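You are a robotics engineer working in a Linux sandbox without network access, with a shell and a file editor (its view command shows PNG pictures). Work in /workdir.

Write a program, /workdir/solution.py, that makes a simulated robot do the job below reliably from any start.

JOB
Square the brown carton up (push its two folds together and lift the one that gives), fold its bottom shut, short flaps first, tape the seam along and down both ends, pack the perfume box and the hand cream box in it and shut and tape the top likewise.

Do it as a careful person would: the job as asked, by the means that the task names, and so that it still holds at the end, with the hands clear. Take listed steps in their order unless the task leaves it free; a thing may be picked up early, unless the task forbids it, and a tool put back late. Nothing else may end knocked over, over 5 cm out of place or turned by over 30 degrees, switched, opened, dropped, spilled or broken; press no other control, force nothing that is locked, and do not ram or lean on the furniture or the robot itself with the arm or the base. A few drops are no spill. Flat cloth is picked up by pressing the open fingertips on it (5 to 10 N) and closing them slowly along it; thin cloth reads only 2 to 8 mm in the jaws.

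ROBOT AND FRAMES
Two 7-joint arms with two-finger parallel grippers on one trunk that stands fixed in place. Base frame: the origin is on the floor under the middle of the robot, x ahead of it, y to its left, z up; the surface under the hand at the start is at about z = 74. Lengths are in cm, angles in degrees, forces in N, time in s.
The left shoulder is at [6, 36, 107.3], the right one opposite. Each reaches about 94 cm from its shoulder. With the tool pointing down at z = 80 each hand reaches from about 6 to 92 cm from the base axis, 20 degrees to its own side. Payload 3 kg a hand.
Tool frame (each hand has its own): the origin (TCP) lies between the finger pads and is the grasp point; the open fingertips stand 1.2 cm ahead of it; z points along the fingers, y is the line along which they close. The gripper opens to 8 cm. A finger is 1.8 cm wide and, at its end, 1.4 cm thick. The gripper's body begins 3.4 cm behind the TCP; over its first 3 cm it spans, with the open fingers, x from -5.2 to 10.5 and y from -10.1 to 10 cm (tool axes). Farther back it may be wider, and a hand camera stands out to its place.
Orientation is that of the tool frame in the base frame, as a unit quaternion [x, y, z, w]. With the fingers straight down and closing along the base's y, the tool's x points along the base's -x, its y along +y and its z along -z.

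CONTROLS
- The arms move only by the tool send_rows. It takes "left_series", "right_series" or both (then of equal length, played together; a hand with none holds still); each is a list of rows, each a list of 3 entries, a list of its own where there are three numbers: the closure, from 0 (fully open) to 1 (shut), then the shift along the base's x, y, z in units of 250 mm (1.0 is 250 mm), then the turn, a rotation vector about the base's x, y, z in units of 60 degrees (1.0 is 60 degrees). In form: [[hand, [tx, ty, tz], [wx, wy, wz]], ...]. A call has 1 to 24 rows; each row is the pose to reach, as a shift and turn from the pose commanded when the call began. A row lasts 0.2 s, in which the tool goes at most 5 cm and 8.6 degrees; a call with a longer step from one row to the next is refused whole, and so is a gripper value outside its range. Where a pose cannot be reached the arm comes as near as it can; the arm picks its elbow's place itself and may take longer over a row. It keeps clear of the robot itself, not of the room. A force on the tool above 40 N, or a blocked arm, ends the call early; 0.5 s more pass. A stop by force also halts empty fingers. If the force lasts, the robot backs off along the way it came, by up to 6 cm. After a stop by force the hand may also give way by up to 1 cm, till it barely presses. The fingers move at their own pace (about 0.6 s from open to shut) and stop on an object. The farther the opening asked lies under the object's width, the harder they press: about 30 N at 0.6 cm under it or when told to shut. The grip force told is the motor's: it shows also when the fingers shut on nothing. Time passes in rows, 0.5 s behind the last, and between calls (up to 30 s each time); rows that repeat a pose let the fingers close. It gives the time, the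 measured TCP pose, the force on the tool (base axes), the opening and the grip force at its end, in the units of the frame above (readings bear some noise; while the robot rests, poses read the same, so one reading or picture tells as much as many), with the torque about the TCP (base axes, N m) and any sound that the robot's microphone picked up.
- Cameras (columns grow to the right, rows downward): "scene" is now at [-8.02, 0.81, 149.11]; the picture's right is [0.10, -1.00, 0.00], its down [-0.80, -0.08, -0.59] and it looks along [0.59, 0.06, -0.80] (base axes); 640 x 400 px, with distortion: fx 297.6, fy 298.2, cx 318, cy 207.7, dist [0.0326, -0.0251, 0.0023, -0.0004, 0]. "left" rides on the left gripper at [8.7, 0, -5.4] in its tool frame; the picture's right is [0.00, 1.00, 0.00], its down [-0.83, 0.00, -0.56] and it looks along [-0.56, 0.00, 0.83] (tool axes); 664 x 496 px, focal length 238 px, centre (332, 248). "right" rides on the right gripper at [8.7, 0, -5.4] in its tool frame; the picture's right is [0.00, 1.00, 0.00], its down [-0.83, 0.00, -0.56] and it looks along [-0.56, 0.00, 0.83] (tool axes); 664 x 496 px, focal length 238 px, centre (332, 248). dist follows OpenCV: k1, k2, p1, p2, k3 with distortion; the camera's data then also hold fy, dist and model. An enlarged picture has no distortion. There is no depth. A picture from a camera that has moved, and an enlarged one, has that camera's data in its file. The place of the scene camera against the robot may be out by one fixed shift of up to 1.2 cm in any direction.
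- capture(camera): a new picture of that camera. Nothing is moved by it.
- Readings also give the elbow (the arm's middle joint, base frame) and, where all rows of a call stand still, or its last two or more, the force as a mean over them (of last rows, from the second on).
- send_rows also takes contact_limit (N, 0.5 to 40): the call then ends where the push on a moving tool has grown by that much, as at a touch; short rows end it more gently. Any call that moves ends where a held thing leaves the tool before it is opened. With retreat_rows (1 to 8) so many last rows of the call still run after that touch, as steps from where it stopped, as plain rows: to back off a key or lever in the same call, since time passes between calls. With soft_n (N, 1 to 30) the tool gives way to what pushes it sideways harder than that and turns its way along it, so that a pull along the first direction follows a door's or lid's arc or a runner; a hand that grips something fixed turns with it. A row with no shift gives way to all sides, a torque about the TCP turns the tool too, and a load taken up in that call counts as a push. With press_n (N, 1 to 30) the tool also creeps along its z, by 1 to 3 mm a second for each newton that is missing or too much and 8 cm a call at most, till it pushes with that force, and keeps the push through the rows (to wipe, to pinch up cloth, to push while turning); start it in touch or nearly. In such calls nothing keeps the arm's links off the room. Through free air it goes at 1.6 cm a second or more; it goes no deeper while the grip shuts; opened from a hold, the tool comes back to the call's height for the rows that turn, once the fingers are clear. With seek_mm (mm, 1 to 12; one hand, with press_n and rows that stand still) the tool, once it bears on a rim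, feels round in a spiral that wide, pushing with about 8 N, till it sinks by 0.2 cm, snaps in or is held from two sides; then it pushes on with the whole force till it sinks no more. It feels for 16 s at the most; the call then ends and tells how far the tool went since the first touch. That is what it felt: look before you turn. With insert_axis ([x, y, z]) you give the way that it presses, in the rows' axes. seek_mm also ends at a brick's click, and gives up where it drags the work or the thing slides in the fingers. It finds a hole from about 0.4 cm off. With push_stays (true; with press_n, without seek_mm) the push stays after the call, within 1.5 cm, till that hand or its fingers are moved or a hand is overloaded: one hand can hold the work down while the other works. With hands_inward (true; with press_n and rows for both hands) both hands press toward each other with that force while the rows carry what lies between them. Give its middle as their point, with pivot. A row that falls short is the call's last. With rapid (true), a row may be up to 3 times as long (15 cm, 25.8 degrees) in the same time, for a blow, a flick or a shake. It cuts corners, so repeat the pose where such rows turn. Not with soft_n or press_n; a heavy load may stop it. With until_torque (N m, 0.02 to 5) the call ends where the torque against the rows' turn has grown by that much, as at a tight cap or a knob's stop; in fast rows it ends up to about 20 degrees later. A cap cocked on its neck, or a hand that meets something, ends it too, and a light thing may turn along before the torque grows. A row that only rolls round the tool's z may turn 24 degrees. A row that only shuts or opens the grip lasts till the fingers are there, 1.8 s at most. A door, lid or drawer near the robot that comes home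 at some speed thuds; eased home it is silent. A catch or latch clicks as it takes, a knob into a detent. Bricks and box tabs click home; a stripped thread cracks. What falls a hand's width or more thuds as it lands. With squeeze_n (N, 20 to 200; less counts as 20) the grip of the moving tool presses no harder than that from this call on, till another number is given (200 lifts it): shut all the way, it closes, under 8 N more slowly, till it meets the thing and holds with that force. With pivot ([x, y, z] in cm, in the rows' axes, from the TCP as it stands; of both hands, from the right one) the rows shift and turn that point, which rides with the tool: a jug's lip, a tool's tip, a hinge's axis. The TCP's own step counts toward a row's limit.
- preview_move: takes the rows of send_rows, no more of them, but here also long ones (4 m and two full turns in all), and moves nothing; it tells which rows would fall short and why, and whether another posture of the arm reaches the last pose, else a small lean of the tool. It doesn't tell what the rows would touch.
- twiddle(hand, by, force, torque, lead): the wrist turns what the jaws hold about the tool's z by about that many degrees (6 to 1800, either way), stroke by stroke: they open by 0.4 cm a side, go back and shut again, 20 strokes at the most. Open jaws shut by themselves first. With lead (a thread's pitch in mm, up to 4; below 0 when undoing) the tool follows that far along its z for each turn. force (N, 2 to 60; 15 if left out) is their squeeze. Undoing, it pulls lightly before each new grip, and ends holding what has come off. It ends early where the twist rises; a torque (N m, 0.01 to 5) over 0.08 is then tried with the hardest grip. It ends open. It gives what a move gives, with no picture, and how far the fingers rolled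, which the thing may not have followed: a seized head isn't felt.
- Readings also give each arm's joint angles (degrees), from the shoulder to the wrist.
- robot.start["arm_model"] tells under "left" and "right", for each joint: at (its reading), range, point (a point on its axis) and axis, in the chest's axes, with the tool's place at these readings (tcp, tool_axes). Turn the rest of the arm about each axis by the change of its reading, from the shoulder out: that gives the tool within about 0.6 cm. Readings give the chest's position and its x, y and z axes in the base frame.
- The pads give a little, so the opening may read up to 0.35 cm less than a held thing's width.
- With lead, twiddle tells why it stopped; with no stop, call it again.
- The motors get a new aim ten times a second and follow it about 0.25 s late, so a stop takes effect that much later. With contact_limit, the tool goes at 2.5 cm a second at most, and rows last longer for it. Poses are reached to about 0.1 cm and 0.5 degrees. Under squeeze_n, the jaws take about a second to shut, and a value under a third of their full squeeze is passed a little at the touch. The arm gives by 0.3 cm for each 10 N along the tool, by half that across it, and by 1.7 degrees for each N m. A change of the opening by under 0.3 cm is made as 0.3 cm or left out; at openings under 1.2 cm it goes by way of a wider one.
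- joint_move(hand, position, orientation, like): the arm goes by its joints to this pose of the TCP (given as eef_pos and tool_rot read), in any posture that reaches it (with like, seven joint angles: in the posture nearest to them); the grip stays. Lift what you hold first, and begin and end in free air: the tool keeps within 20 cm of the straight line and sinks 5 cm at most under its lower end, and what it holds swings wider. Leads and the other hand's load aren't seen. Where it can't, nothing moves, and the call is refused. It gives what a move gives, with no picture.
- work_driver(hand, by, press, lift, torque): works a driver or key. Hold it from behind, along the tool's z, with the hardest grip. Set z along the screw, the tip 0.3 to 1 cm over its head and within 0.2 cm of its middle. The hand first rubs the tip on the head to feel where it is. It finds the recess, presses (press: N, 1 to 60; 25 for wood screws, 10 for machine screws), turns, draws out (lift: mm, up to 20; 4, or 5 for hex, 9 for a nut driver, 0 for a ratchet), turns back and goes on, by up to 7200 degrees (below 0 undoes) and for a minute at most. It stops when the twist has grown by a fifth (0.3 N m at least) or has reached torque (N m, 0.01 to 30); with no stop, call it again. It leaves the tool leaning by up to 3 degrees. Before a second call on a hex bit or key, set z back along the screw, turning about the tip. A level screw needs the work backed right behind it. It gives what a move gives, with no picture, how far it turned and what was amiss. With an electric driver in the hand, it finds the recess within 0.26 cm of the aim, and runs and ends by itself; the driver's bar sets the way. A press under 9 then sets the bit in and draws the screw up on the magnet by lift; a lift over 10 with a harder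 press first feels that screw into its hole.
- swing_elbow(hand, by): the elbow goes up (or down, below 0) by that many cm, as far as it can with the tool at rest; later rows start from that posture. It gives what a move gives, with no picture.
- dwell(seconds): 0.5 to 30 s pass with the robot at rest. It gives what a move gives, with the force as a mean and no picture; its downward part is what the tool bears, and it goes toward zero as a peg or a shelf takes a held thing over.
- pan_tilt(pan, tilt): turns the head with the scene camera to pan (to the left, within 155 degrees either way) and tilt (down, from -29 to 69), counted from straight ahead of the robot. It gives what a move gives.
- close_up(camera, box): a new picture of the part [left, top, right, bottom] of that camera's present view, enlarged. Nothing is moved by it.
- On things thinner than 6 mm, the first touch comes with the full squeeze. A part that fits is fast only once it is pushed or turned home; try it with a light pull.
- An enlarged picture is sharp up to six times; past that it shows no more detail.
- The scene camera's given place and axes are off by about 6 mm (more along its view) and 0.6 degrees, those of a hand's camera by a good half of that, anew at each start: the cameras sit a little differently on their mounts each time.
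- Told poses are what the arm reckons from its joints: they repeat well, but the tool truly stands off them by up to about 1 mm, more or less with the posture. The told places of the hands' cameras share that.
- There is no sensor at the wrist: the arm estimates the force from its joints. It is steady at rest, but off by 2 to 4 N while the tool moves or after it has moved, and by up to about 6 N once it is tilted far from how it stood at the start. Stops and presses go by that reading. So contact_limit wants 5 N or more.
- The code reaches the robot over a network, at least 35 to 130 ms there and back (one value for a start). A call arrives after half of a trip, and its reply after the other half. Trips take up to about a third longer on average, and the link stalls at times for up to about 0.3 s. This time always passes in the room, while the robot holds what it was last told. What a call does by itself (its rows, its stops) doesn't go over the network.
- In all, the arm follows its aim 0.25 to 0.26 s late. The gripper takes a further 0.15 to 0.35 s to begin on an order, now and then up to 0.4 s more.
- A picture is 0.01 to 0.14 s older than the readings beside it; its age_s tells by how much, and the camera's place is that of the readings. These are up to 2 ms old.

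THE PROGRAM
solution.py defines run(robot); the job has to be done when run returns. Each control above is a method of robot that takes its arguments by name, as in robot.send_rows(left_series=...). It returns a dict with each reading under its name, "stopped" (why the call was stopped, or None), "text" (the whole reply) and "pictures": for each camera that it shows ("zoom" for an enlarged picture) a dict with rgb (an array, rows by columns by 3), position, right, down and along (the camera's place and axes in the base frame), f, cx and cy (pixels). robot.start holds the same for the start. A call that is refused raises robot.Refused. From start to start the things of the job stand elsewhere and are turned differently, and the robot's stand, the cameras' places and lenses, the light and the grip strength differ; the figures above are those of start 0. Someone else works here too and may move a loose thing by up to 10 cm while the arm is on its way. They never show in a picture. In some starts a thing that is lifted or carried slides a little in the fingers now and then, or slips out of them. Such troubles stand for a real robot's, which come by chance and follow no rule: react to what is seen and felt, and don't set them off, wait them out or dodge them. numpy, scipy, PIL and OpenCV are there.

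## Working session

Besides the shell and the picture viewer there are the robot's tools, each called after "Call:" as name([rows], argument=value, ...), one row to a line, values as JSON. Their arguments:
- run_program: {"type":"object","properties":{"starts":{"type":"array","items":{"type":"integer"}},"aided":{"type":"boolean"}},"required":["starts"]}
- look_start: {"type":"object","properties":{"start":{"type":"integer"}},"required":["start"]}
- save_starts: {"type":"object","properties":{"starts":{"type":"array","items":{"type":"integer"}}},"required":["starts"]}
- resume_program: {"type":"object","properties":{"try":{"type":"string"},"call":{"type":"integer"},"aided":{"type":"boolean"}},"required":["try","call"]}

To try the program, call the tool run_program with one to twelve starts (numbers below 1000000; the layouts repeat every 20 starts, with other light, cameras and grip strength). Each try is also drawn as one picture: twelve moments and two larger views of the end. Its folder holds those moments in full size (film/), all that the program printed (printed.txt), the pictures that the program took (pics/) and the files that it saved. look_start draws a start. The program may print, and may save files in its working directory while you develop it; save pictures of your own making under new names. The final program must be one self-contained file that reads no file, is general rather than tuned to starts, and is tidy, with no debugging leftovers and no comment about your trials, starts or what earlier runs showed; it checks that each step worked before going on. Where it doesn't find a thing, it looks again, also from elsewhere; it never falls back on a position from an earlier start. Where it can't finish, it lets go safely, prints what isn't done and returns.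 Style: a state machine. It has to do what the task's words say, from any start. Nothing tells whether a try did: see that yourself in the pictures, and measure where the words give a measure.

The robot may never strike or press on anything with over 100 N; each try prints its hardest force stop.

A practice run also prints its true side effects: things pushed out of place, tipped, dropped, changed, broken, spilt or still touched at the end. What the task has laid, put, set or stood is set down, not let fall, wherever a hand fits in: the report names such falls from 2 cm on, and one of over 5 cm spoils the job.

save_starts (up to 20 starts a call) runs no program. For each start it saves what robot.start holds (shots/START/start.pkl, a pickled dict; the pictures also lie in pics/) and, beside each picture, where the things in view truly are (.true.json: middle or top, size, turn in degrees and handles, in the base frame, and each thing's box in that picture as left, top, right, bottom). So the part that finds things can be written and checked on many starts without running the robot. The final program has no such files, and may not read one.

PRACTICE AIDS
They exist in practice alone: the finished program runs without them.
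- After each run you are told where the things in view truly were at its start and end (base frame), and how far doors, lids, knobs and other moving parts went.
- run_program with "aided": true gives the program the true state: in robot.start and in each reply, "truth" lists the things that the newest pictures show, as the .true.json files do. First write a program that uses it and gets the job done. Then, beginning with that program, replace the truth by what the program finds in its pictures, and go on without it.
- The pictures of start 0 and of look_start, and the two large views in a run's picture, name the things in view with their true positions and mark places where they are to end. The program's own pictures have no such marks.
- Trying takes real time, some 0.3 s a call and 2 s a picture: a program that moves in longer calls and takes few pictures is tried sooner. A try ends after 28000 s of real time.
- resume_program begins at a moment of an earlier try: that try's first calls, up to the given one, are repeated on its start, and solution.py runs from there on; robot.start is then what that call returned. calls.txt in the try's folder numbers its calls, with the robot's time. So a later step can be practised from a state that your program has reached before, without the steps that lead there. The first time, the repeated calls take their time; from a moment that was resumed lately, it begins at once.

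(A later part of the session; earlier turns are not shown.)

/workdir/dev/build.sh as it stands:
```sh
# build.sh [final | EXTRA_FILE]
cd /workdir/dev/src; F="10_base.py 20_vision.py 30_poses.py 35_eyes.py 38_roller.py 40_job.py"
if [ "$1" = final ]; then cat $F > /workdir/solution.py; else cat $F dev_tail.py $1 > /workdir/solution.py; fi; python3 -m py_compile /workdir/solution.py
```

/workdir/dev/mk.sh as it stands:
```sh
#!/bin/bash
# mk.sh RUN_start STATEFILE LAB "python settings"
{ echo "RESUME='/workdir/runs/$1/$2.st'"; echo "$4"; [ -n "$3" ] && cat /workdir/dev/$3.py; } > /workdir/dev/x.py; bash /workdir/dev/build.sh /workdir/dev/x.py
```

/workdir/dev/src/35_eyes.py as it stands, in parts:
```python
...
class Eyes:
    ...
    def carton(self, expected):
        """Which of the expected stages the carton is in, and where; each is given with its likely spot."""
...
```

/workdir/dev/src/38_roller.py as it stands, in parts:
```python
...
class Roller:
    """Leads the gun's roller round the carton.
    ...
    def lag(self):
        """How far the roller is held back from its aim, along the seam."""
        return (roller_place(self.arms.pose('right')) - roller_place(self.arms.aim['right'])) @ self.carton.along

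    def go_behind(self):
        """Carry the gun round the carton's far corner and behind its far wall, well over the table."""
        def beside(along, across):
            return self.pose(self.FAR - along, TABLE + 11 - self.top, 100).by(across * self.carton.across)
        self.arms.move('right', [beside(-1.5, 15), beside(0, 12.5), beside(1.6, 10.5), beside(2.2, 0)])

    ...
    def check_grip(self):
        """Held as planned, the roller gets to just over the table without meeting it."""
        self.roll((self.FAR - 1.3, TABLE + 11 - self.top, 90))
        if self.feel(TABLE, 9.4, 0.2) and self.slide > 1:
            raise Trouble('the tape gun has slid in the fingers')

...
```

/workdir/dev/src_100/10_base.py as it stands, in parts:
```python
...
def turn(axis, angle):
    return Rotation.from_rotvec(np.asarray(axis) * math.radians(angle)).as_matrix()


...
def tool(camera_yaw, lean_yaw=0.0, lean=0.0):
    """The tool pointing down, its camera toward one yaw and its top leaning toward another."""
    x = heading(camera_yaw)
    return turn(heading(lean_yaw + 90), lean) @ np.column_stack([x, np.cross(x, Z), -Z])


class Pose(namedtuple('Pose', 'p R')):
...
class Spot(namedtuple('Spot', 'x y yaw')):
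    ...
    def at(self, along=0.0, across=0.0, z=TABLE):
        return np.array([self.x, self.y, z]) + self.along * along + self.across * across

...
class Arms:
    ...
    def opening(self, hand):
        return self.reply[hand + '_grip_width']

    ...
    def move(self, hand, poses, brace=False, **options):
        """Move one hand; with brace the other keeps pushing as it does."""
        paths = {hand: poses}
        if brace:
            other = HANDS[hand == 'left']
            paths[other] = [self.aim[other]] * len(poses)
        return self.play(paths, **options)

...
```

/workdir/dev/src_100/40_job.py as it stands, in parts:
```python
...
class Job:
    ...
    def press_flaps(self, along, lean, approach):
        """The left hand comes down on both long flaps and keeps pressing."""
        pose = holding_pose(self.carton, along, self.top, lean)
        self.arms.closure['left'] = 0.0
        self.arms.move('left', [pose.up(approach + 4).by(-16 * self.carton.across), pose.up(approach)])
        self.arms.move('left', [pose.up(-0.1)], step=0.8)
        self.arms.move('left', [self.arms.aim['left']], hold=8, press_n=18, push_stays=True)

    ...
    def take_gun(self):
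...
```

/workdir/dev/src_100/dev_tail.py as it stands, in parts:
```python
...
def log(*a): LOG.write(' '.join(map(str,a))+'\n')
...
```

```bash
cd /workdir; cat > dev/jab_lab.py <<'EOF'
def prepare(job,state):
    a=job.arms; far=Roller.FAR
    globals()['GUN_HOLD']=tool(180,0,TILT)
    job.take_gun(); r=job.roller
    r.go_behind(); job.press_flaps(7.5,12,7); r.check_grip(); log('VAR slide',r.slide)
    def pose(i,h,ang,twist,side):
        p=r.pose(far+i,h,ang); c=r.carton.at(far,0,0); T=turn(Z,twist)
        return Pose(c+T@(p.p-c)+side*r.carton.across,T@p.R)
    for i0,i1,ang,twist,side in eval(VARS):
        a.move('right',[pose(-1.2,-7,ang,twist,side)],step=1,hold=2); free=r.lag(); out=''; ds=[]
        for i,h in np.linspace([i0,-7],[i1,-1.5],12):
            a.move('right',[pose(i,h,ang,twist,side)],step=.4,hold=1)
            t=' '.join(l for l in a.reply['text'].split('\n') if 'heard' in l)
            out+='R' if 'rip' in t else '.'; ds.append(free-r.lag())
        log('VAR i %.1f-%.1f a %d twist %d side %.1f  %s  d %.2f %.2f %.2f w %.2f'%(i0,i1,ang,twist,side,out,np.mean(ds[:4]),np.mean(ds[4:8]),np.mean(ds[8:]),a.opening('right')))
        a.move('right',[pose(-1.2,-1.5,ang,twist,side),pose(-2,1.5,ang,twist,side)],step=1)
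    raise SystemExit
EOF
bash dev/mk.sh 100_start134 S100_take_gun jab_lab "FMIN=30; TILT=0; VARS='[(1.9,3.5,86,0,0)]+[(1.3,1.6,a,0,0) for a in (78,86,90,94,98)]+[(1.3,1.6,86,t,0) for t in (-6,-3,3,6)]+[(1.3,1.6,86,0,s) for s in (-1,1)]+[(3,3.3,a,0,0) for a in (78,82,86,90)]+[(1.9,3.5,86,t,0) for t in (-3,3)]'"
```

```text
(no output)
```

Call:
resume_program(try="100_start134", call=100, aided=true)

```text
start 134: the program ran to its end; ended at 600 s after 268 calls; force stops 0; side effects: parcel back bottom is still touched; parcel front bottom is still touched; parcel gun is still touched; picture: runs/105_start134/film.png
truly, at the start (base frame, cm): brown carton middle [52.1, -13.4, 74.2], turned -84.0 degrees; perfume box middle [64.6, 18.6, 76.4], turned 124.0 degrees; brown carton inside top [48.0, -13.9, 81.8], turned -84.0 degrees; hand cream box middle [55.0, 11.4, 76.2], turned 129.0 degrees; wooden tray middle [59.8, 15.0, 74.6], turned -143.0 degrees; red tape gun middle [52.8, -47.2, 76.9], turned 16.0 degrees; brown carton back top flap middle [62.4, -27.4, 75.1], turned to 0.0 degrees (shut 90.0, open 0.0); brown carton back wall middle [53.8, -28.3, 75.1], turned to 178.0 degrees (shut 90.0, open 0.0); brown carton back bottom flap middle [45.3, -29.3, 75.1], turned to 0.0 degrees (shut 90.0, open 0.0); brown carton front top flap middle [60.7, -12.5, 74.2], turned to 0.0 degrees (shut 90.0, open 0.0); carton leaflet middle [90.8, -23.7, 87.3], turned -85.0 degrees; brown carton left wall middle [51.7, -10.0, 74.8], turned to 2.0 degrees (shut 90.0, open 0.0); brown carton left top flap middle [59.9, -9.0, 74.8], turned to 0.0 degrees (shut 90.0, open 0.0); brown carton front bottom flap middle [43.6, -14.4, 74.2], turned to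 0.0 degrees (shut 90.0, open 0.0); brown carton left bottom flap middle [43.6, -10.9, 74.8], turned to 0.0 degrees (shut 90.0, open 0.0)
truly, at the end (base frame, cm): brown carton middle [52.2, -7.9, 86.4], turned -152.0 degrees; perfume box middle [64.6, 18.6, 76.4], turned 124.0 degrees; brown carton inside top [55.7, -14.7, 90.6], turned -152.0 degrees; hand cream box middle [55.0, 11.4, 76.2], turned 129.0 degrees; brown carton right bottom flap middle [48.9, -18.4, 90.5], turned to 94.2 degrees (shut 90.0, open 0.0); brown carton right wall middle [45.5, -20.0, 86.4], turned to 87.4 degrees (shut 90.0, open 0.0); brown carton back bottom flap middle [56.9, -18.4, 91.2], turned to 90.4 degrees (shut 90.0, open 0.0); brown carton front bottom flap middle [53.9, -11.3, 91.2], turned to 90.4 degrees (shut 90.0, open 0.0); red tape gun middle [74.3, -5.2, 103.6], turned -162.0 degrees; brown carton back wall middle [58.7, -21.8, 86.4], turned to 92.6 degrees (shut 90.0, open 0.0); brown carton right top flap middle [45.5, -20.0, 78.2], turned to -0.0 degrees (shut 90.0, open 0.0); brown carton left bottom flap middle [61.9, -11.3, 90.6], turned to 92.7 degrees (shut 90.0, open 0.0); brown carton front top flap middle [52.1, -7.8, 77.8], turned to -0.4 degrees (shut 90.0, open 0.0); brown carton left wall middle [65.3, -9.7, 86.4], turned to 87.4 degrees (shut 90.0, open 0.0); brown carton left top flap middle [65.3, -9.7, 78.2], turned to 0.0 degrees (shut 90.0, open 0.0); carton leaflet middle [90.8, -23.7, 87.3], turned -85.0 degrees
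truly, parts that move: brown carton back top flap turns from 90 (shut) to 0 (open) degrees: 0 at the start, 0 to 1.9 on the way, 1.5 at the end; brown carton back wall turns from 90 (shut) to 0 (open) degrees: 178 at the start, 92.4 to 178 on the way, 92.6 at the end; brown carton back bottom flap turns from 90 (shut) to 0 (open) degrees: 0 at the start, 0 to 90.4 on the way, 90.4 at the end; brown carton front top flap turns from 90 (shut) to 0 (open) degrees: 0 at the start, -0.7 to 0.5 on the way, -0.4 at the end; brown carton left wall turns from 90 (shut) to 0 (open) degrees: 2 at the start, 2 to 87.6 on the way, 87.4 at the end; brown carton left top flap turns from 90 (shut) to 0 (open) degrees: 0 at the start, 0 to 0 on the way, 0 at the end; brown carton front bottom flap turns from 90 (shut) to 0 (open) degrees: 0 at the start, 0 to 90.4 on the way, 90.4 at the end; brown carton left bottom flap turns from 90 (shut) to 0 (open) degrees: 0 at the start, 0 to 92.8 on the way, 92.7 at the end
```

```bash
cd /workdir; grep -E "VAR" $(ls -d runs/*_start134 | tail -1)/log.txt | cut -c1-230
```

```text
VAR slide 0.0
VAR i 1.9-3.5 a 86 twist 0 side 0.0  ......R.R...  d 0.47 0.49 0.54 w 2.48
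VAR i 1.3-1.6 a 78 twist 0 side 0.0  ............  d 0.32 0.31 0.34 w 2.29
VAR i 1.3-1.6 a 86 twist 0 side 0.0  ............  d 0.51 0.48 0.49 w 2.29
VAR i 1.3-1.6 a 90 twist 0 side 0.0  ............  d 0.39 0.40 0.47 w 2.27
VAR i 1.3-1.6 a 94 twist 0 side 0.0  ............  d 0.35 0.36 0.36 w 2.27
VAR i 1.3-1.6 a 98 twist 0 side 0.0  ............  d 0.45 0.44 0.48 w 2.25
VAR i 1.3-1.6 a 86 twist -6 side 0.0  ............  d 0.39 0.35 0.34 w 2.27
VAR i 1.3-1.6 a 86 twist -3 side 0.0  ............  d 0.43 0.43 0.40 w 2.27
VAR i 1.3-1.6 a 86 twist 3 side 0.0  ............  d 0.45 0.48 0.50 w 2.27
VAR i 1.3-1.6 a 86 twist 6 side 0.0  ............  d 0.44 0.44 0.46 w 2.29
VAR i 1.3-1.6 a 86 twist 0 side -1.0  ............  d 0.31 0.33 0.34 w 2.27
VAR i 1.3-1.6 a 86 twist 0 side 1.0  ............  d 0.37 0.37 0.36 w 2.25
VAR i 3.0-3.3 a 78 twist 0 side 0.0  ............  d 0.23 0.25 0.27 w 2.46
VAR i 3.0-3.3 a 82 twist 0 side 0.0  ............  d 0.49 0.50 0.53 w 2.44
VAR i 3.0-3.3 a 86 twist 0 side 0.0  ............  d 0.44 0.49 0.50 w 2.39
VAR i 3.0-3.3 a 90 twist 0 side 0.0  ............  d 0.47 0.52 0.55 w 2.35
VAR i 1.9-3.5 a 86 twist -3 side 0.0  ............  d 0.45 0.51 0.56 w 2.39
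VAR i 1.9-3.5 a 86 twist 3 side 0.0  ............  d 0.48 0.47 0.48 w 2.39
```

```bash
cd /workdir && diff -rq dev/src dev/src_100; cp dev/src_100/*.py dev/src/ && ls -la dev/src && cat dev/build.sh && wc -l dev/src/*.py
```

```text
Files dev/src/30_poses.py and dev/src_100/30_poses.py differ
Files dev/src/35_eyes.py and dev/src_100/35_eyes.py differ
Files dev/src/38_roller.py and dev/src_100/38_roller.py differ
total 116
drwxr-xr-x 2 agent agent  4096 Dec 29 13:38 .
drwxr-xr-x 9 agent agent  4096 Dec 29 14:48 ..
-rw-r--r-- 1 agent agent 12211 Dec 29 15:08 10_base.py
-rw-r--r-- 1 agent agent 12165 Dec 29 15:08 20_vision.py
-rw-r--r-- 1 agent agent 17638 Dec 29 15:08 30_poses.py
-rw-r--r-- 1 agent agent  9229 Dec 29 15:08 35_eyes.py
-rw-r--r-- 1 agent agent  5227 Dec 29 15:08 38_roller.py
-rw-r--r-- 1 agent agent 25689 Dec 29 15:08 40_job.py
-rw-r--r-- 1 agent agent  8090 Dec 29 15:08 dev_tail.py
-rw-r--r-- 1 agent agent  5302 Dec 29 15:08 truth_eyes.py
# build.sh [final | EXTRA_FILE]
cd /workdir/dev/src; F="10_base.py 20_vision.py 30_poses.py 35_eyes.py 38_roller.py 40_job.py"
if [ "$1" = final ]; then cat $F > /workdir/solution.py; else cat $F dev_tail.py $1 > /workdir/solution.py; fi; python3 -m py_compile /workdir/solution.py
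  298 dev/src/10_base.py
  248 dev/src/20_vision.py
  337 dev/src/30_poses.py
  171 dev/src/35_eyes.py
  107 dev/src/38_roller.py
  566 dev/src/40_job.py
   96 dev/src/dev_tail.py
   65 dev/src/truth_eyes.py
 1888 total
```

```bash
cd /workdir && cat dev/src/10_base.py
```

```text
"""Erect the brown carton, tape its bottom, pack two boxes and tape its top.

Lengths are in cm and angles in degrees, all in the base frame. The job runs as a
state machine (class Job); every state looks at its result before the next begins.
"""
import itertools
import math
import re
from collections import Counter, namedtuple
from contextlib import suppress

import cv2
import numpy as np
from scipy.ndimage import minimum_filter
from scipy.spatial.transform import Rotation
from scipy.stats import theilslopes

X, Y, Z = np.eye(3)
HANDS = ('left', 'right')
SIDE = {'left': -1, 'right': 1}
SHOULDER = {'left': np.array([6.0, 36.0, 107.3]), 'right': np.array([6.0, -36.0, 107.3])}
TABLE = 74.0

# The carton. Its creases lie on the inner faces of the card.
LENGTH, WIDTH, CARD, FLAP = 22.0, 15.0, 0.36, 7.55
LONG_WALL, SHORT_WALL = 9.6, 8.8
HALF_LENGTH, HALF_WIDTH = LENGTH / 2 + CARD, WIDTH / 2 + CARD
OPEN_END = LONG_WALL / 2 + FLAP     # from the middle of the walls to the flaps' free edges
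SHUT_END = LONG_WALL / 2 + 0.2      # ... and to the outside of shut flaps
FLAT_HALF = (LENGTH + WIDTH) / 2
MIDDLE_HEIGHT = {'bottom up': OPEN_END, 'upright': SHUT_END}

# How the carton stands, and how far the short and the long flaps of its upper end lean inward.
# While it is flat or lying, short is the angle of its short walls.
Stage = namedtuple('Stage', 'stance short long')
FLAT = Stage('flat', 2, 0)
FOLDED, CREASED, SPREAD = 92, 50, -50

# The goods, in the order in which they are stacked, and the tray under them.
GOODS = {'perfume box': (11.5, 5.0, 3.8), 'hand cream box': (12.5, 4.2, 3.4)}
TRAY_SIZE, TRAY_FLOOR = (27.0, 17.0, 1.2), TABLE + 0.5

# The tape gun in its own frame: x toward the nose, z along the roll's axle.
GUN_ROLL, GUN_ROLL_RADIUS = np.array([3.6, 0.8, 0.0]), 5.45
GUN_ROLLER, GUN_ROLLER_RADIUS = np.array([14.15, -5.05, 0.0]), 1.2
GUN_GRIP = np.array([-3.8, -1.6, 0.0])
GUN_HANDLE, GUN_HANDLE_X = 2.25, (-15.3, -2.5)
GUN_PLATE = [(-4.0, 2.5), (5.0, 2.8), (14.8, -4.0), (14.0, -6.0), (-4.0, -2.8)]
GUN_TAPE = [[(8.2, 3.7), (13.2, -4.3)], [(15.0, -4.2), (13.0, -2.4)]]
GUN_NOSE, GUN_HEIGHT = 15.35, 5.8

TIP, PAD = 1.1, 0.85                # the fingertip's edges lie at tool z = TIP, x = +-PAD
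WRIST = 20.7                        # ... and the wrist joint this far behind the TCP


class Trouble(Exception):
    """A step did not go as planned."""


class Jolt(Trouble):
    """A move was stopped by the force on a hand."""


# ---------------------------------------------------------------- geometry

def heading(yaw):
    return np.array([math.cos(math.radians(yaw)), math.sin(math.radians(yaw)), 0.0])


def yaw_of(vector):
    return math.degrees(math.atan2(vector[1], vector[0]))


def wrap(angle, period=360.0):
    return (angle + period / 2) % period - period / 2


def turn(axis, angle):
    return Rotation.from_rotvec(np.asarray(axis) * math.radians(angle)).as_matrix()


def rotation_vector(R):
    return np.degrees(Rotation.from_matrix(R).as_rotvec())


def tool(camera_yaw, lean_yaw=0.0, lean=0.0):
    """The tool pointing down, its camera toward one yaw and its top leaning toward another."""
    x = heading(camera_yaw)
    return turn(heading(lean_yaw + 90), lean) @ np.column_stack([x, np.cross(x, Z), -Z])


class Pose(namedtuple('Pose', 'p R')):
    def by(self, shift):
        return Pose(self.p + shift, self.R)

    def up(self, height):
        return self.by(Z * height)

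    def at_height(self, z):
        return self.up(z - self.p[2])


class Spot(namedtuple('Spot', 'x y yaw')):
    """A place and a direction on the table."""

    @property
    def along(self):
        return heading(self.yaw)

    @property
    def across(self):
        return heading(self.yaw + 90)

    def at(self, along=0.0, across=0.0, z=TABLE):
        return np.array([self.x, self.y, z]) + self.along * along + self.across * across

    def moved(self, along=0.0, across=0.0, yaw=0.0):
        return Spot(*self.at(along, across)[:2], self.yaw + yaw)

    def toward(self, other, share):
        return Spot(*(np.array(self) + (np.array(other) - np.array(self)) * share))

    def facing(self, yaw, period=180.0):
        """The same thing, described by its direction nearest to this yaw."""
        return Spot(self.x, self.y, yaw + wrap(self.yaw - yaw, period))

    def distance(self, other):
        return math.hypot(self.x - other.x, self.y - other.y)

    def near(self, other, distance, angle):
        return self.distance(other) <= distance and abs(wrap(self.yaw - other.yaw)) <= angle


# ---------------------------------------------------------------- arms

def in_reach(hand, pose):
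    """Whether the elbow's range lets the wrist be that far from the shoulder."""
    arm = pose.p - WRIST * pose.R[:, 2] - SHOULDER[hand]
    along = arm @ pose.R[:, 2]
    return 22 < math.hypot(along, math.sqrt(arm @ arm - along ** 2) - 8.8) < 70


class Leg:
    """The straight way between two poses; a wide swivel goes the way round that the wrist allows."""

    MIDDLE_YAW = {'left': 110, 'right': 230}

    def __init__(self, hand, start, end):
        first, last = (wrap(yaw_of(pose.R[:, 0]) - self.MIDDLE_YAW[hand]) for pose in (start, end))
        pointing_down = max(start.R[2, 2], end.R[2, 2]) < -0.7
        self.start, self.shift = start, end.p - start.p
        self.swivel = last - first if pointing_down and abs(last - first) > 120 else 0.0
        self.spin = rotation_vector(turn(Z, -self.swivel) @ end.R @ start.R.T)

    def rows_needed(self, step):
        return max(1, math.ceil(np.linalg.norm(self.shift) / step - 1e-6),
                   math.ceil((abs(self.swivel) + np.linalg.norm(self.spin)) / 8 - 1e-6))

    def pose(self, share):
        return Pose(self.start.p + self.shift * share,
                    turn(Z, self.swivel * share) @ turn(self.spin, share) @ self.start.R)


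class Arms:
    """Turns lists of poses into calls of the robot and keeps track of what it was told."""

    PARK = {'left': Pose(np.array([45.0, 26.0, 110.0]), tool(180, 180, 10)),
            'right': Pose(np.array([45.0, -44.0, 110.0]), tool(180, 180, 10))}
    PARK_JOINTS = {'left': [2.6, -33.1, 11.4, 145.7, 6.7, 66.9, 9.6],
                   'right': [-8.3, -33.4, -3.8, 146.5, -2.2, 66.8, -10.5]}
    CLEAR_HEIGHT = 107.0

    def __init__(self, robot):
        self.robot = robot
        self.reply = robot.start
        self.aim = {hand: self.pose(hand) for hand in HANDS}
        self.closure = {hand: min(1.0, max(0.0, 1 - self.opening(hand) / 8)) for hand in HANDS}
        self.sounds = ''

    def pose(self, hand):
        return Pose(np.array(self.reply[hand + '_eef_pos'], float),
                    Rotation.from_quat(self.reply[hand + '_tool_rot']).as_matrix())

    def opening(self, hand):
        return self.reply[hand + '_grip_width']

    def holds(self, hand):
        return self.closure[hand] == 1 and 1.5 < self.opening(hand) < 6

    def sync(self, *hands):
        for hand in hands or HANDS:
            self.aim[hand] = self.pose(hand)

    def call(self, control, **arguments):
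        try:
            self.reply = getattr(self.robot, control)(**arguments)
        except self.robot.Refused as refusal:
            raise Trouble('%s was refused: %s' % (control, refusal))
        self.sounds += ' '.join(line for line in self.reply['text'].split('\n') if 'heard' in line)
        return self.reply['stopped']

    def heard(self, sound):
        """Whether this sound came since the last time of asking."""
        sounds, self.sounds = self.sounds, ''
        return sound in sounds

    def play(self, paths, step=4.5, hold=0, jolts=0, **options):
        """Move the hands together through their lists of poses; True if a touch ended the move.

        So many jolts are forgiven: the move goes on from the row in which it was stopped.
        """
        rows = {hand: [self.aim[hand]] for hand in paths}
        for poses in zip(*paths.values()):
            legs = {hand: Leg(hand, rows[hand][-1], pose) for hand, pose in zip(paths, poses)}
            count = max(leg.rows_needed(step) for leg in legs.values())
            for hand, leg in legs.items():
                rows[hand] += [leg.pose(k / count) for k in range(1, count + 1)]
        rows = {hand: poses[1:] + poses[-1:] * hold for hand, poses in rows.items()}
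        while any(rows.values()):
            try:
                if self.send({hand: poses[:24] for hand, poses in rows.items()}, options):
                    return True
                played = 24
            except Jolt as jolt:
                row = re.search(r'row (\d+)', str(jolt))
                if not (jolts and row):
                    raise
                jolts, played = jolts - 1, int(row[1]) - 1
            rows = {hand: poses[played:] for hand, poses in rows.items()}
        return False

    def send(self, rows, options):
        series = {hand + '_series': [[float(self.closure[hand]), ((p - self.aim[hand].p) / 25).tolist(),
                                      (rotation_vector(R @ self.aim[hand].R.T) / 60).tolist()]
                                     for p, R in poses] for hand, poses in rows.items()}
        stopped = self.call('send_rows', **series, **options)
        for hand in set(HANDS) - set(rows):
            self.sync(hand)
        if stopped:
            self.sync(*rows)
            if 'as much as was asked' in stopped:
                return True
            raise (Jolt if 'passed its limit' in stopped else Trouble)(stopped)
        for hand, poses in rows.items():
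            self.aim[hand], pose = poses[-1], self.pose(hand)
            if 'press_n' in options:
                self.sync(hand)
            elif (np.linalg.norm(pose.p - poses[-1].p) > 1.6
                  or np.linalg.norm(rotation_vector(pose.R @ poses[-1].R.T)) > 5):
                self.sync(*rows)
                raise Trouble('the %s hand did not reach its pose' % hand)
        return False

    def move(self, hand, poses, brace=False, **options):
        """Move one hand; with brace the other keeps pushing as it does."""
        paths = {hand: poses}
        if brace:
            other = HANDS[hand == 'left']
            paths[other] = [self.aim[other]] * len(poses)
        return self.play(paths, **options)

    def both(self, pose_of, ways, **options):
        """Move both hands through pose_of(hand, *way) for each way."""
        return self.play({hand: [pose_of(hand, *way) for way in ways] for hand in HANDS}, **options)

    def grip(self, hand, closure, **options):
        self.closure[hand] = closure
        self.move(hand, [self.aim[hand]], hold=6, **options)

    def touch(self, hand, direction, reach, step=0.06):
        """Feel slowly along a direction; True if something was met. The first stop may be the force reading's whim."""
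        goal = self.aim[hand].by(direction * reach)
        return all(self.move(hand, [goal], step=step, contact_limit=5) for _ in range(2))

    def ease(self, hand, poses):
        """Go slowly through poses near things, where nothing should be met."""
        if self.move(hand, poses, step=0.5, hold=1, contact_limit=12):
            raise Trouble('the %s hand met something on its way' % hand)

    def park(self, *hands):
        """Lift the hands clear and bring the arms to their resting posture, out of the scene's view."""
        hands = hands or HANDS
        paths = {}
        for hand in hands:
            lifted, goal = self.aim[hand].at_height(max(self.aim[hand].p[2], self.CLEAR_HEIGHT)), self.PARK[hand].p
            paths[hand] = [lifted, lifted.by(0.2 * (goal - lifted.p))]
        with suppress(Trouble):
            self.play(paths)
        for hand in hands:
            if self.aim[hand].p[2] < TABLE + 13:
                raise Trouble('the %s hand could not be lifted clear' % hand)
            self.swing(hand, self.PARK[hand], self.PARK_JOINTS[hand])

    def swing(self, hand, pose, joints):
        """Go through free air to a pose, in the posture nearest to these joint angles."""
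        self.call('joint_move', hand=hand, position=pose.p.tolist(), like=joints,
                  orientation=Rotation.from_matrix(pose.R).as_quat().tolist())
        self.sync(hand)
```

```bash
cd /workdir && cat dev/src/20_vision.py
```

```text
# ---------------------------------------------------------------- what things look like
# A model is a list of convex solids, each given by points in the frame of the thing's spot.

class Screen(np.ndarray):
    """The corners of a sheet of no telling colour; it hides the solids from where the corners run anticlockwise."""


def block(xs, ys, zs):
    return np.array([[x, y, z] for x in xs for y in ys for z in zs], float)


def flat_model():
    return [block(np.linspace(-FLAT_HALF, FLAT_HALF, 21), (-OPEN_END, OPEN_END), (0.2, 1.05))]


def tube_model(angle):
    """The carton lying on a long wall, its short walls standing at this angle."""
    wall = block((-HALF_LENGTH, HALF_LENGTH), (-OPEN_END, OPEN_END), [0])
    rise = heading(angle) * (WIDTH + CARD)
    return [np.vstack([wall, wall + [rise[0], 0, rise[1] + CARD]])]


def flap_points(outward, angle, radii, sideways, middle):
    """Points on the outer face of an upper flap; outward is its wall's direction from the middle."""
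    half, wall = (HALF_WIDTH, LONG_WALL) if outward % 180 else (HALF_LENGTH, SHORT_WALL)
    points = block([CARD / 2], sideways, radii) @ turn(Y, -angle).T + [half - CARD / 2, 0, middle + wall / 2]
    return points @ turn(Z, outward).T


def carton_model(stance, short, long):
    """The carton with the flaps of its upper end leaning inward by these angles."""
    if stance == 'flat':
        return flat_model()
    if stance == 'lying':
        return tube_model(short)
    if stance == 'on end':
        return [block((-SHUT_END, OPEN_END - 0.2), (-HALF_WIDTH, HALF_WIDTH), (0, 2 * HALF_LENGTH))]
    middle = MIDDLE_HEIGHT[stance]
    solids = [block((-HALF_LENGTH, HALF_LENGTH), (-HALF_WIDTH, HALF_WIDTH), (0, middle + SHORT_WALL / 2 + 0.2))]
    for outward, angle, half in ((0, short, WIDTH / 2), (180, short, WIDTH / 2),
                                 (90, long, LENGTH / 2), (270, long, LENGTH / 2)):
        solids.append(flap_points(outward, angle, (-0.3, FLAP), (-half, half), middle))
    return solids


def cylinder(centre, radius, half_height):
    return np.array([centre + heading(a) * radius + Z * z for a in range(0, 360, 15) for z in (-half_height, half_height)])


def gun_model(roll=0):
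    """The tape gun on the table, rolled about its length; on edge it rests on the end of its handle."""
    solids = [cylinder(GUN_ROLL, GUN_ROLL_RADIUS, 2.4),
              block(np.linspace(*GUN_HANDLE_X, 9), GUN_GRIP[1] + np.array([-0.5, 0.5]) * GUN_HANDLE, (-1.15, 1.15)),
              cylinder(GUN_ROLLER, GUN_ROLLER_RADIUS, 2.2),
              *(np.array([(x, y, z) for x, y in strip for z in (-2.4, 2.4)]) for strip in GUN_TAPE),
              np.array([(x, y, -2.6) for x, y in GUN_PLATE]).view(Screen)]
    R = turn(Y, -np.interp(roll, [-180, -90, 0, 90, 180], [0, 19.5, 0, 6.9, 0])) @ turn(X, roll)
    foot = (np.vstack(solids) @ R[2]).min() - 0.3 * abs(R[2, 2])
    return [points @ R.T - Z * foot for points in solids]


def box_model(name, floor=TRAY_FLOOR - TABLE):
    length, width, height = GOODS[name]
    return [block(np.linspace(-length / 2, length / 2, 7), (-width / 2, width / 2), (floor, floor + height))]


def placed(model, spot):
    R = turn(Z, spot.yaw)
    return [points @ R.T + spot.at() for points in model]


# Ranges of log(R / G) and log(G / B), counted from those of the bare table.
COLOURS = {'table': [(-0.035, 0.03, -0.1, 0.1)],
           'wood': [(-0.04, 0.07, -0.15, 0.15)],
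           'card': [(0.075, 0.27, -0.12, 0.3)],
           'tape': [(0.15, 0.6, 0.33, 2.0)],
           'handle': [(0.5, 3.0, -0.7, 0.3)],
           'paper': [(-0.2, -0.045, -0.35, -0.03)],
           'perfume box': [(-0.04, 0.45, -1.6, -0.25)],
           'hand cream box': [(-1.0, -0.19, -0.3, 0.05)]}
COLOURS['carton'] = COLOURS['card'] + COLOURS['tape']
COLOURS['gun'] = COLOURS['handle'] + COLOURS['tape']


# ---------------------------------------------------------------- pictures

class View:
    """One picture without distortion, with its camera and its colours."""

    def __init__(self, picture, tint=(0.0, 0.0), shift=0.0):
        self.position = picture['position'] + shift
        self.axes = np.column_stack([picture[axis] for axis in ('right', 'down', 'along')])
        self.focal, self.centre = picture['f'], np.array([picture['cx'], picture['cy']])
        logs = np.log(cv2.GaussianBlur(picture['rgb'].astype(np.float32), (0, 0), 1.2) + 2)
        self.light, self.chroma, self.tint = logs[..., 1], logs[..., :2] - logs[..., 1:], tint
        self.hidden = np.zeros(self.light.shape, bool)

    def mask(self, colour):
        red, yellow = np.moveaxis(self.chroma - self.tint, -1, 0)
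        ranges = [(a < red) & (red < b) & (c < yellow) & (yellow < d) for a, b, c, d in COLOURS[colour]]
        return np.any(ranges, 0) & ~self.hidden

    def only_on(self, table, carton):
        """Leave out of account what may look like the gun: the floor round the table, and the carton."""
        covered = cv2.dilate(self.silhouette(carton), np.ones((7, 7), np.uint8)) > 0
        self.hidden = covered & self.mask('carton') | (self.silhouette([table]) == 0) & self.mask('gun')
        return self

    def pixels(self, points):
        """Where the points appear, and which of them lie before the camera."""
        local = (points - self.position) @ self.axes
        return self.centre + self.focal * local[..., :2] / np.maximum(local[..., 2:], 0.5), local[..., 2] > 0.5

    def sample(self, image, points):
        """The image's values at the points; nan where they are out of view."""
        pixels, before = self.pixels(points)
        column, row = np.moveaxis(np.rint(pixels).astype(int), -1, 0)
        seen = before & (column >= 0) & (column < image.shape[1]) & (row >= 0) & (row < image.shape[0])
        values = image[row * seen, column * seen].astype(float)
        values[~seen] = np.nan
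        return values

    def share(self, colour, points):
        return np.mean(self.sample(self.mask(colour), points) == 1)

    def silhouette(self, solids):
        canvas = np.zeros(self.light.shape, np.uint8)
        for points in solids:
            pixels, before = self.pixels(points)
            solid = not isinstance(points, Screen)
            if before.sum() > 2 and (solid or np.linalg.det(points[:3] - self.position) < 0):
                cv2.fillConvexPoly(canvas, cv2.convexHull(np.int32(pixels[before] * 16)), int(solid), shift=4)
        return canvas


def climb(merit, start, steps, levels):
    """The values near start with the highest merit, found by steps that halve."""
    best, top = np.array(start, float), merit(start)
    ways = np.array(list(itertools.product((0, 1, -1), repeat=len(steps))))[1:]
    for level in range(levels):
        gained = True
        while gained:
            gained = False
            for move in ways * steps / 2 ** level:
                value = merit(best + move)
                if value > top:
                    best, top, gained = best + move, value, True
    return best


class Match:
    """How well the silhouettes of models cover one colour in some views."""

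    def __init__(self, views, colour):
        self.views, self.masks = views, [view.mask(colour) for view in views]
        self.bare = [view.mask('wood') for view in views]
        self.scores = [np.select([mask, bare, view.hidden], [1, -1, 0], -0.5).astype(np.float32)
                       for view, mask, bare in zip(views, self.masks, self.bare)]

    def merit(self, solids):
        return sum(cv2.sumElems(cv2.copyTo(score, view.silhouette(solids)))[0]
                   for view, score in zip(self.views, self.scores))

    def faults(self, solids):
        """The shares of the silhouettes that lack the colour, that show wood, and of their rims that have it."""
        counts = np.zeros(5)
        for view, mask, bare in zip(self.views, self.masks, self.bare):
            inside = view.silhouette(solids)
            width = 2 * int(0.04 * math.sqrt(inside.sum())) + 3
            rim = cv2.dilate(inside, np.ones((width, width), np.uint8)) > inside
            excused = 0.8 * (inside & view.hidden).sum()
            counts += [inside.sum() - excused, (inside > mask).sum() - excused, (inside & bare).sum(),
                       rim.sum(), (rim & mask).sum()]
        area, lacking, wood, rim, spilt = counts + 1
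        return lacking / area, wood / area, spilt / rim

    def accepts(self, solids, slack):
        lacking, wood, spilt = self.faults(solids)
        in_view = any(np.isfinite(view.sample(view.light, np.vstack(solids))).mean() > 0.4 for view in self.views)
        return in_view and lacking < 0.5 and wood < 0.14 * slack and spilt < 0.4 * slack

    def fit(self, model, guesses):
        """The spot near one of the guesses at which the model matches best."""
        def merit(values):
            return self.merit(placed(model, Spot(*values)))
        rough = [climb(merit, guess, (2, 2, 8), 2) for guess in sorted(guesses, key=merit)[-6:]]
        return Spot(*climb(merit, max(rough, key=merit), (1, 1, 4), 5))


# ---------------------------------------------------------------- reading the table

SCENE_BOX = np.array([0, 0, 640, 400])
CELL = 0.5
PLAN = np.stack(np.meshgrid(np.arange(15, 130, CELL), np.arange(-95, 55, CELL), [TABLE], indexing='ij'), -1)[:, :, 0]


def commonest_tint(view):
    """The colour of the bare table: the commonest one on its plane."""
    chroma = view.sample(view.chroma, PLAN[40:180, 40:-30]).reshape(-1, 2)
    counts, reds, yellows = np.histogram2d(*chroma[~np.isnan(chroma[:, 0])].T, 200, [(-0.4, 0.6), (-0.25, 0.75)])
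    red, yellow = np.unravel_index(cv2.GaussianBlur(counts, (0, 0), 3).argmax(), counts.shape)
    return np.array([reds[red:red + 2].mean(), yellows[yellow:yellow + 2].mean()])


def patches(view, colour, height=0.0, within=True, gap=1):
    """The largest connected patches of a colour on the table's plan, across gaps of so many cells."""
    mask = ((view.sample(view.mask(colour), PLAN + Z * height) == 1) & within).astype(np.uint8)
    for operation, size in ((cv2.MORPH_CLOSE, gap), (cv2.MORPH_OPEN, 3)):
        mask = cv2.morphologyEx(mask, operation, np.ones((size, size)))
    _, labels, stats, _ = cv2.connectedComponentsWithStats(mask)
    return [labels == label for label in 1 + np.argsort(-stats[1:, cv2.CC_STAT_AREA])[:3]]


def table_top(view):
    """How far ahead the table top begins, past its dark front face, and the plan's cells that it covers."""
    wood = patches(view, 'wood')
    if not wood:
        raise Trouble('the table is not in view')
    strip = PLAN[:, np.abs(PLAN[0, :, 1]) < 36]
    covered = (view.sample(view.mask('wood') | view.mask('card'), strip) == 1).mean(1) > 0.6
    first = np.convolve(covered, np.ones(12), 'valid').argmax()
    light = np.median(np.nan_to_num(view.sample(view.light, strip[first:first + 16])), 1)
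    edge = strip[first + 1 + np.argmax(light[2:] - light[:-2]), 0, 0]
    hull = cv2.convexHull(cv2.findNonZero(wood[0].astype(np.uint8)))
    return edge, (cv2.fillConvexPoly(np.zeros(PLAN.shape[:2], np.uint8), hull, 1) > 0) & (PLAN[..., 0] > edge - 1)


def leaflet_foot(view, top, edge):
    """The middle of the standing leaflet's front edge, facing away from the robot."""
    found = patches(view, 'paper', within=top & np.all(np.abs(PLAN - [edge + 52, -15, TABLE]) < [15, 38, 1], -1), gap=9)
    if not found:
        return None
    columns = np.flatnonzero(found[0].any(0))
    foot = PLAN[found[0].argmax(0)[columns], columns]
    foot = foot[len(foot) // 4:-len(foot) // 4]
    slope, offset = theilslopes(foot[:, 0], foot[:, 1], method='joint')[:2]
    y = foot[:, 1].mean()
    return Spot(offset + slope * y, y, -math.degrees(math.atan(slope)))


def slot_contrast(view, flat):
    """How clearly the slots between the flaps show where they lie if the short wall is on the left."""
    lines = np.array([[flat.at(WIDTH - FLAT_HALF + along, across, TABLE + 1.0)
                       for across in np.r_[-11.5:-5.5:0.25, 5.5:11.5:0.25]] for along in np.arange(-1.5, 1.6, 0.1)])
    light = np.nan_to_num(view.sample(view.light, lines)).mean(1)
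    return np.median(light) - light.min()
```

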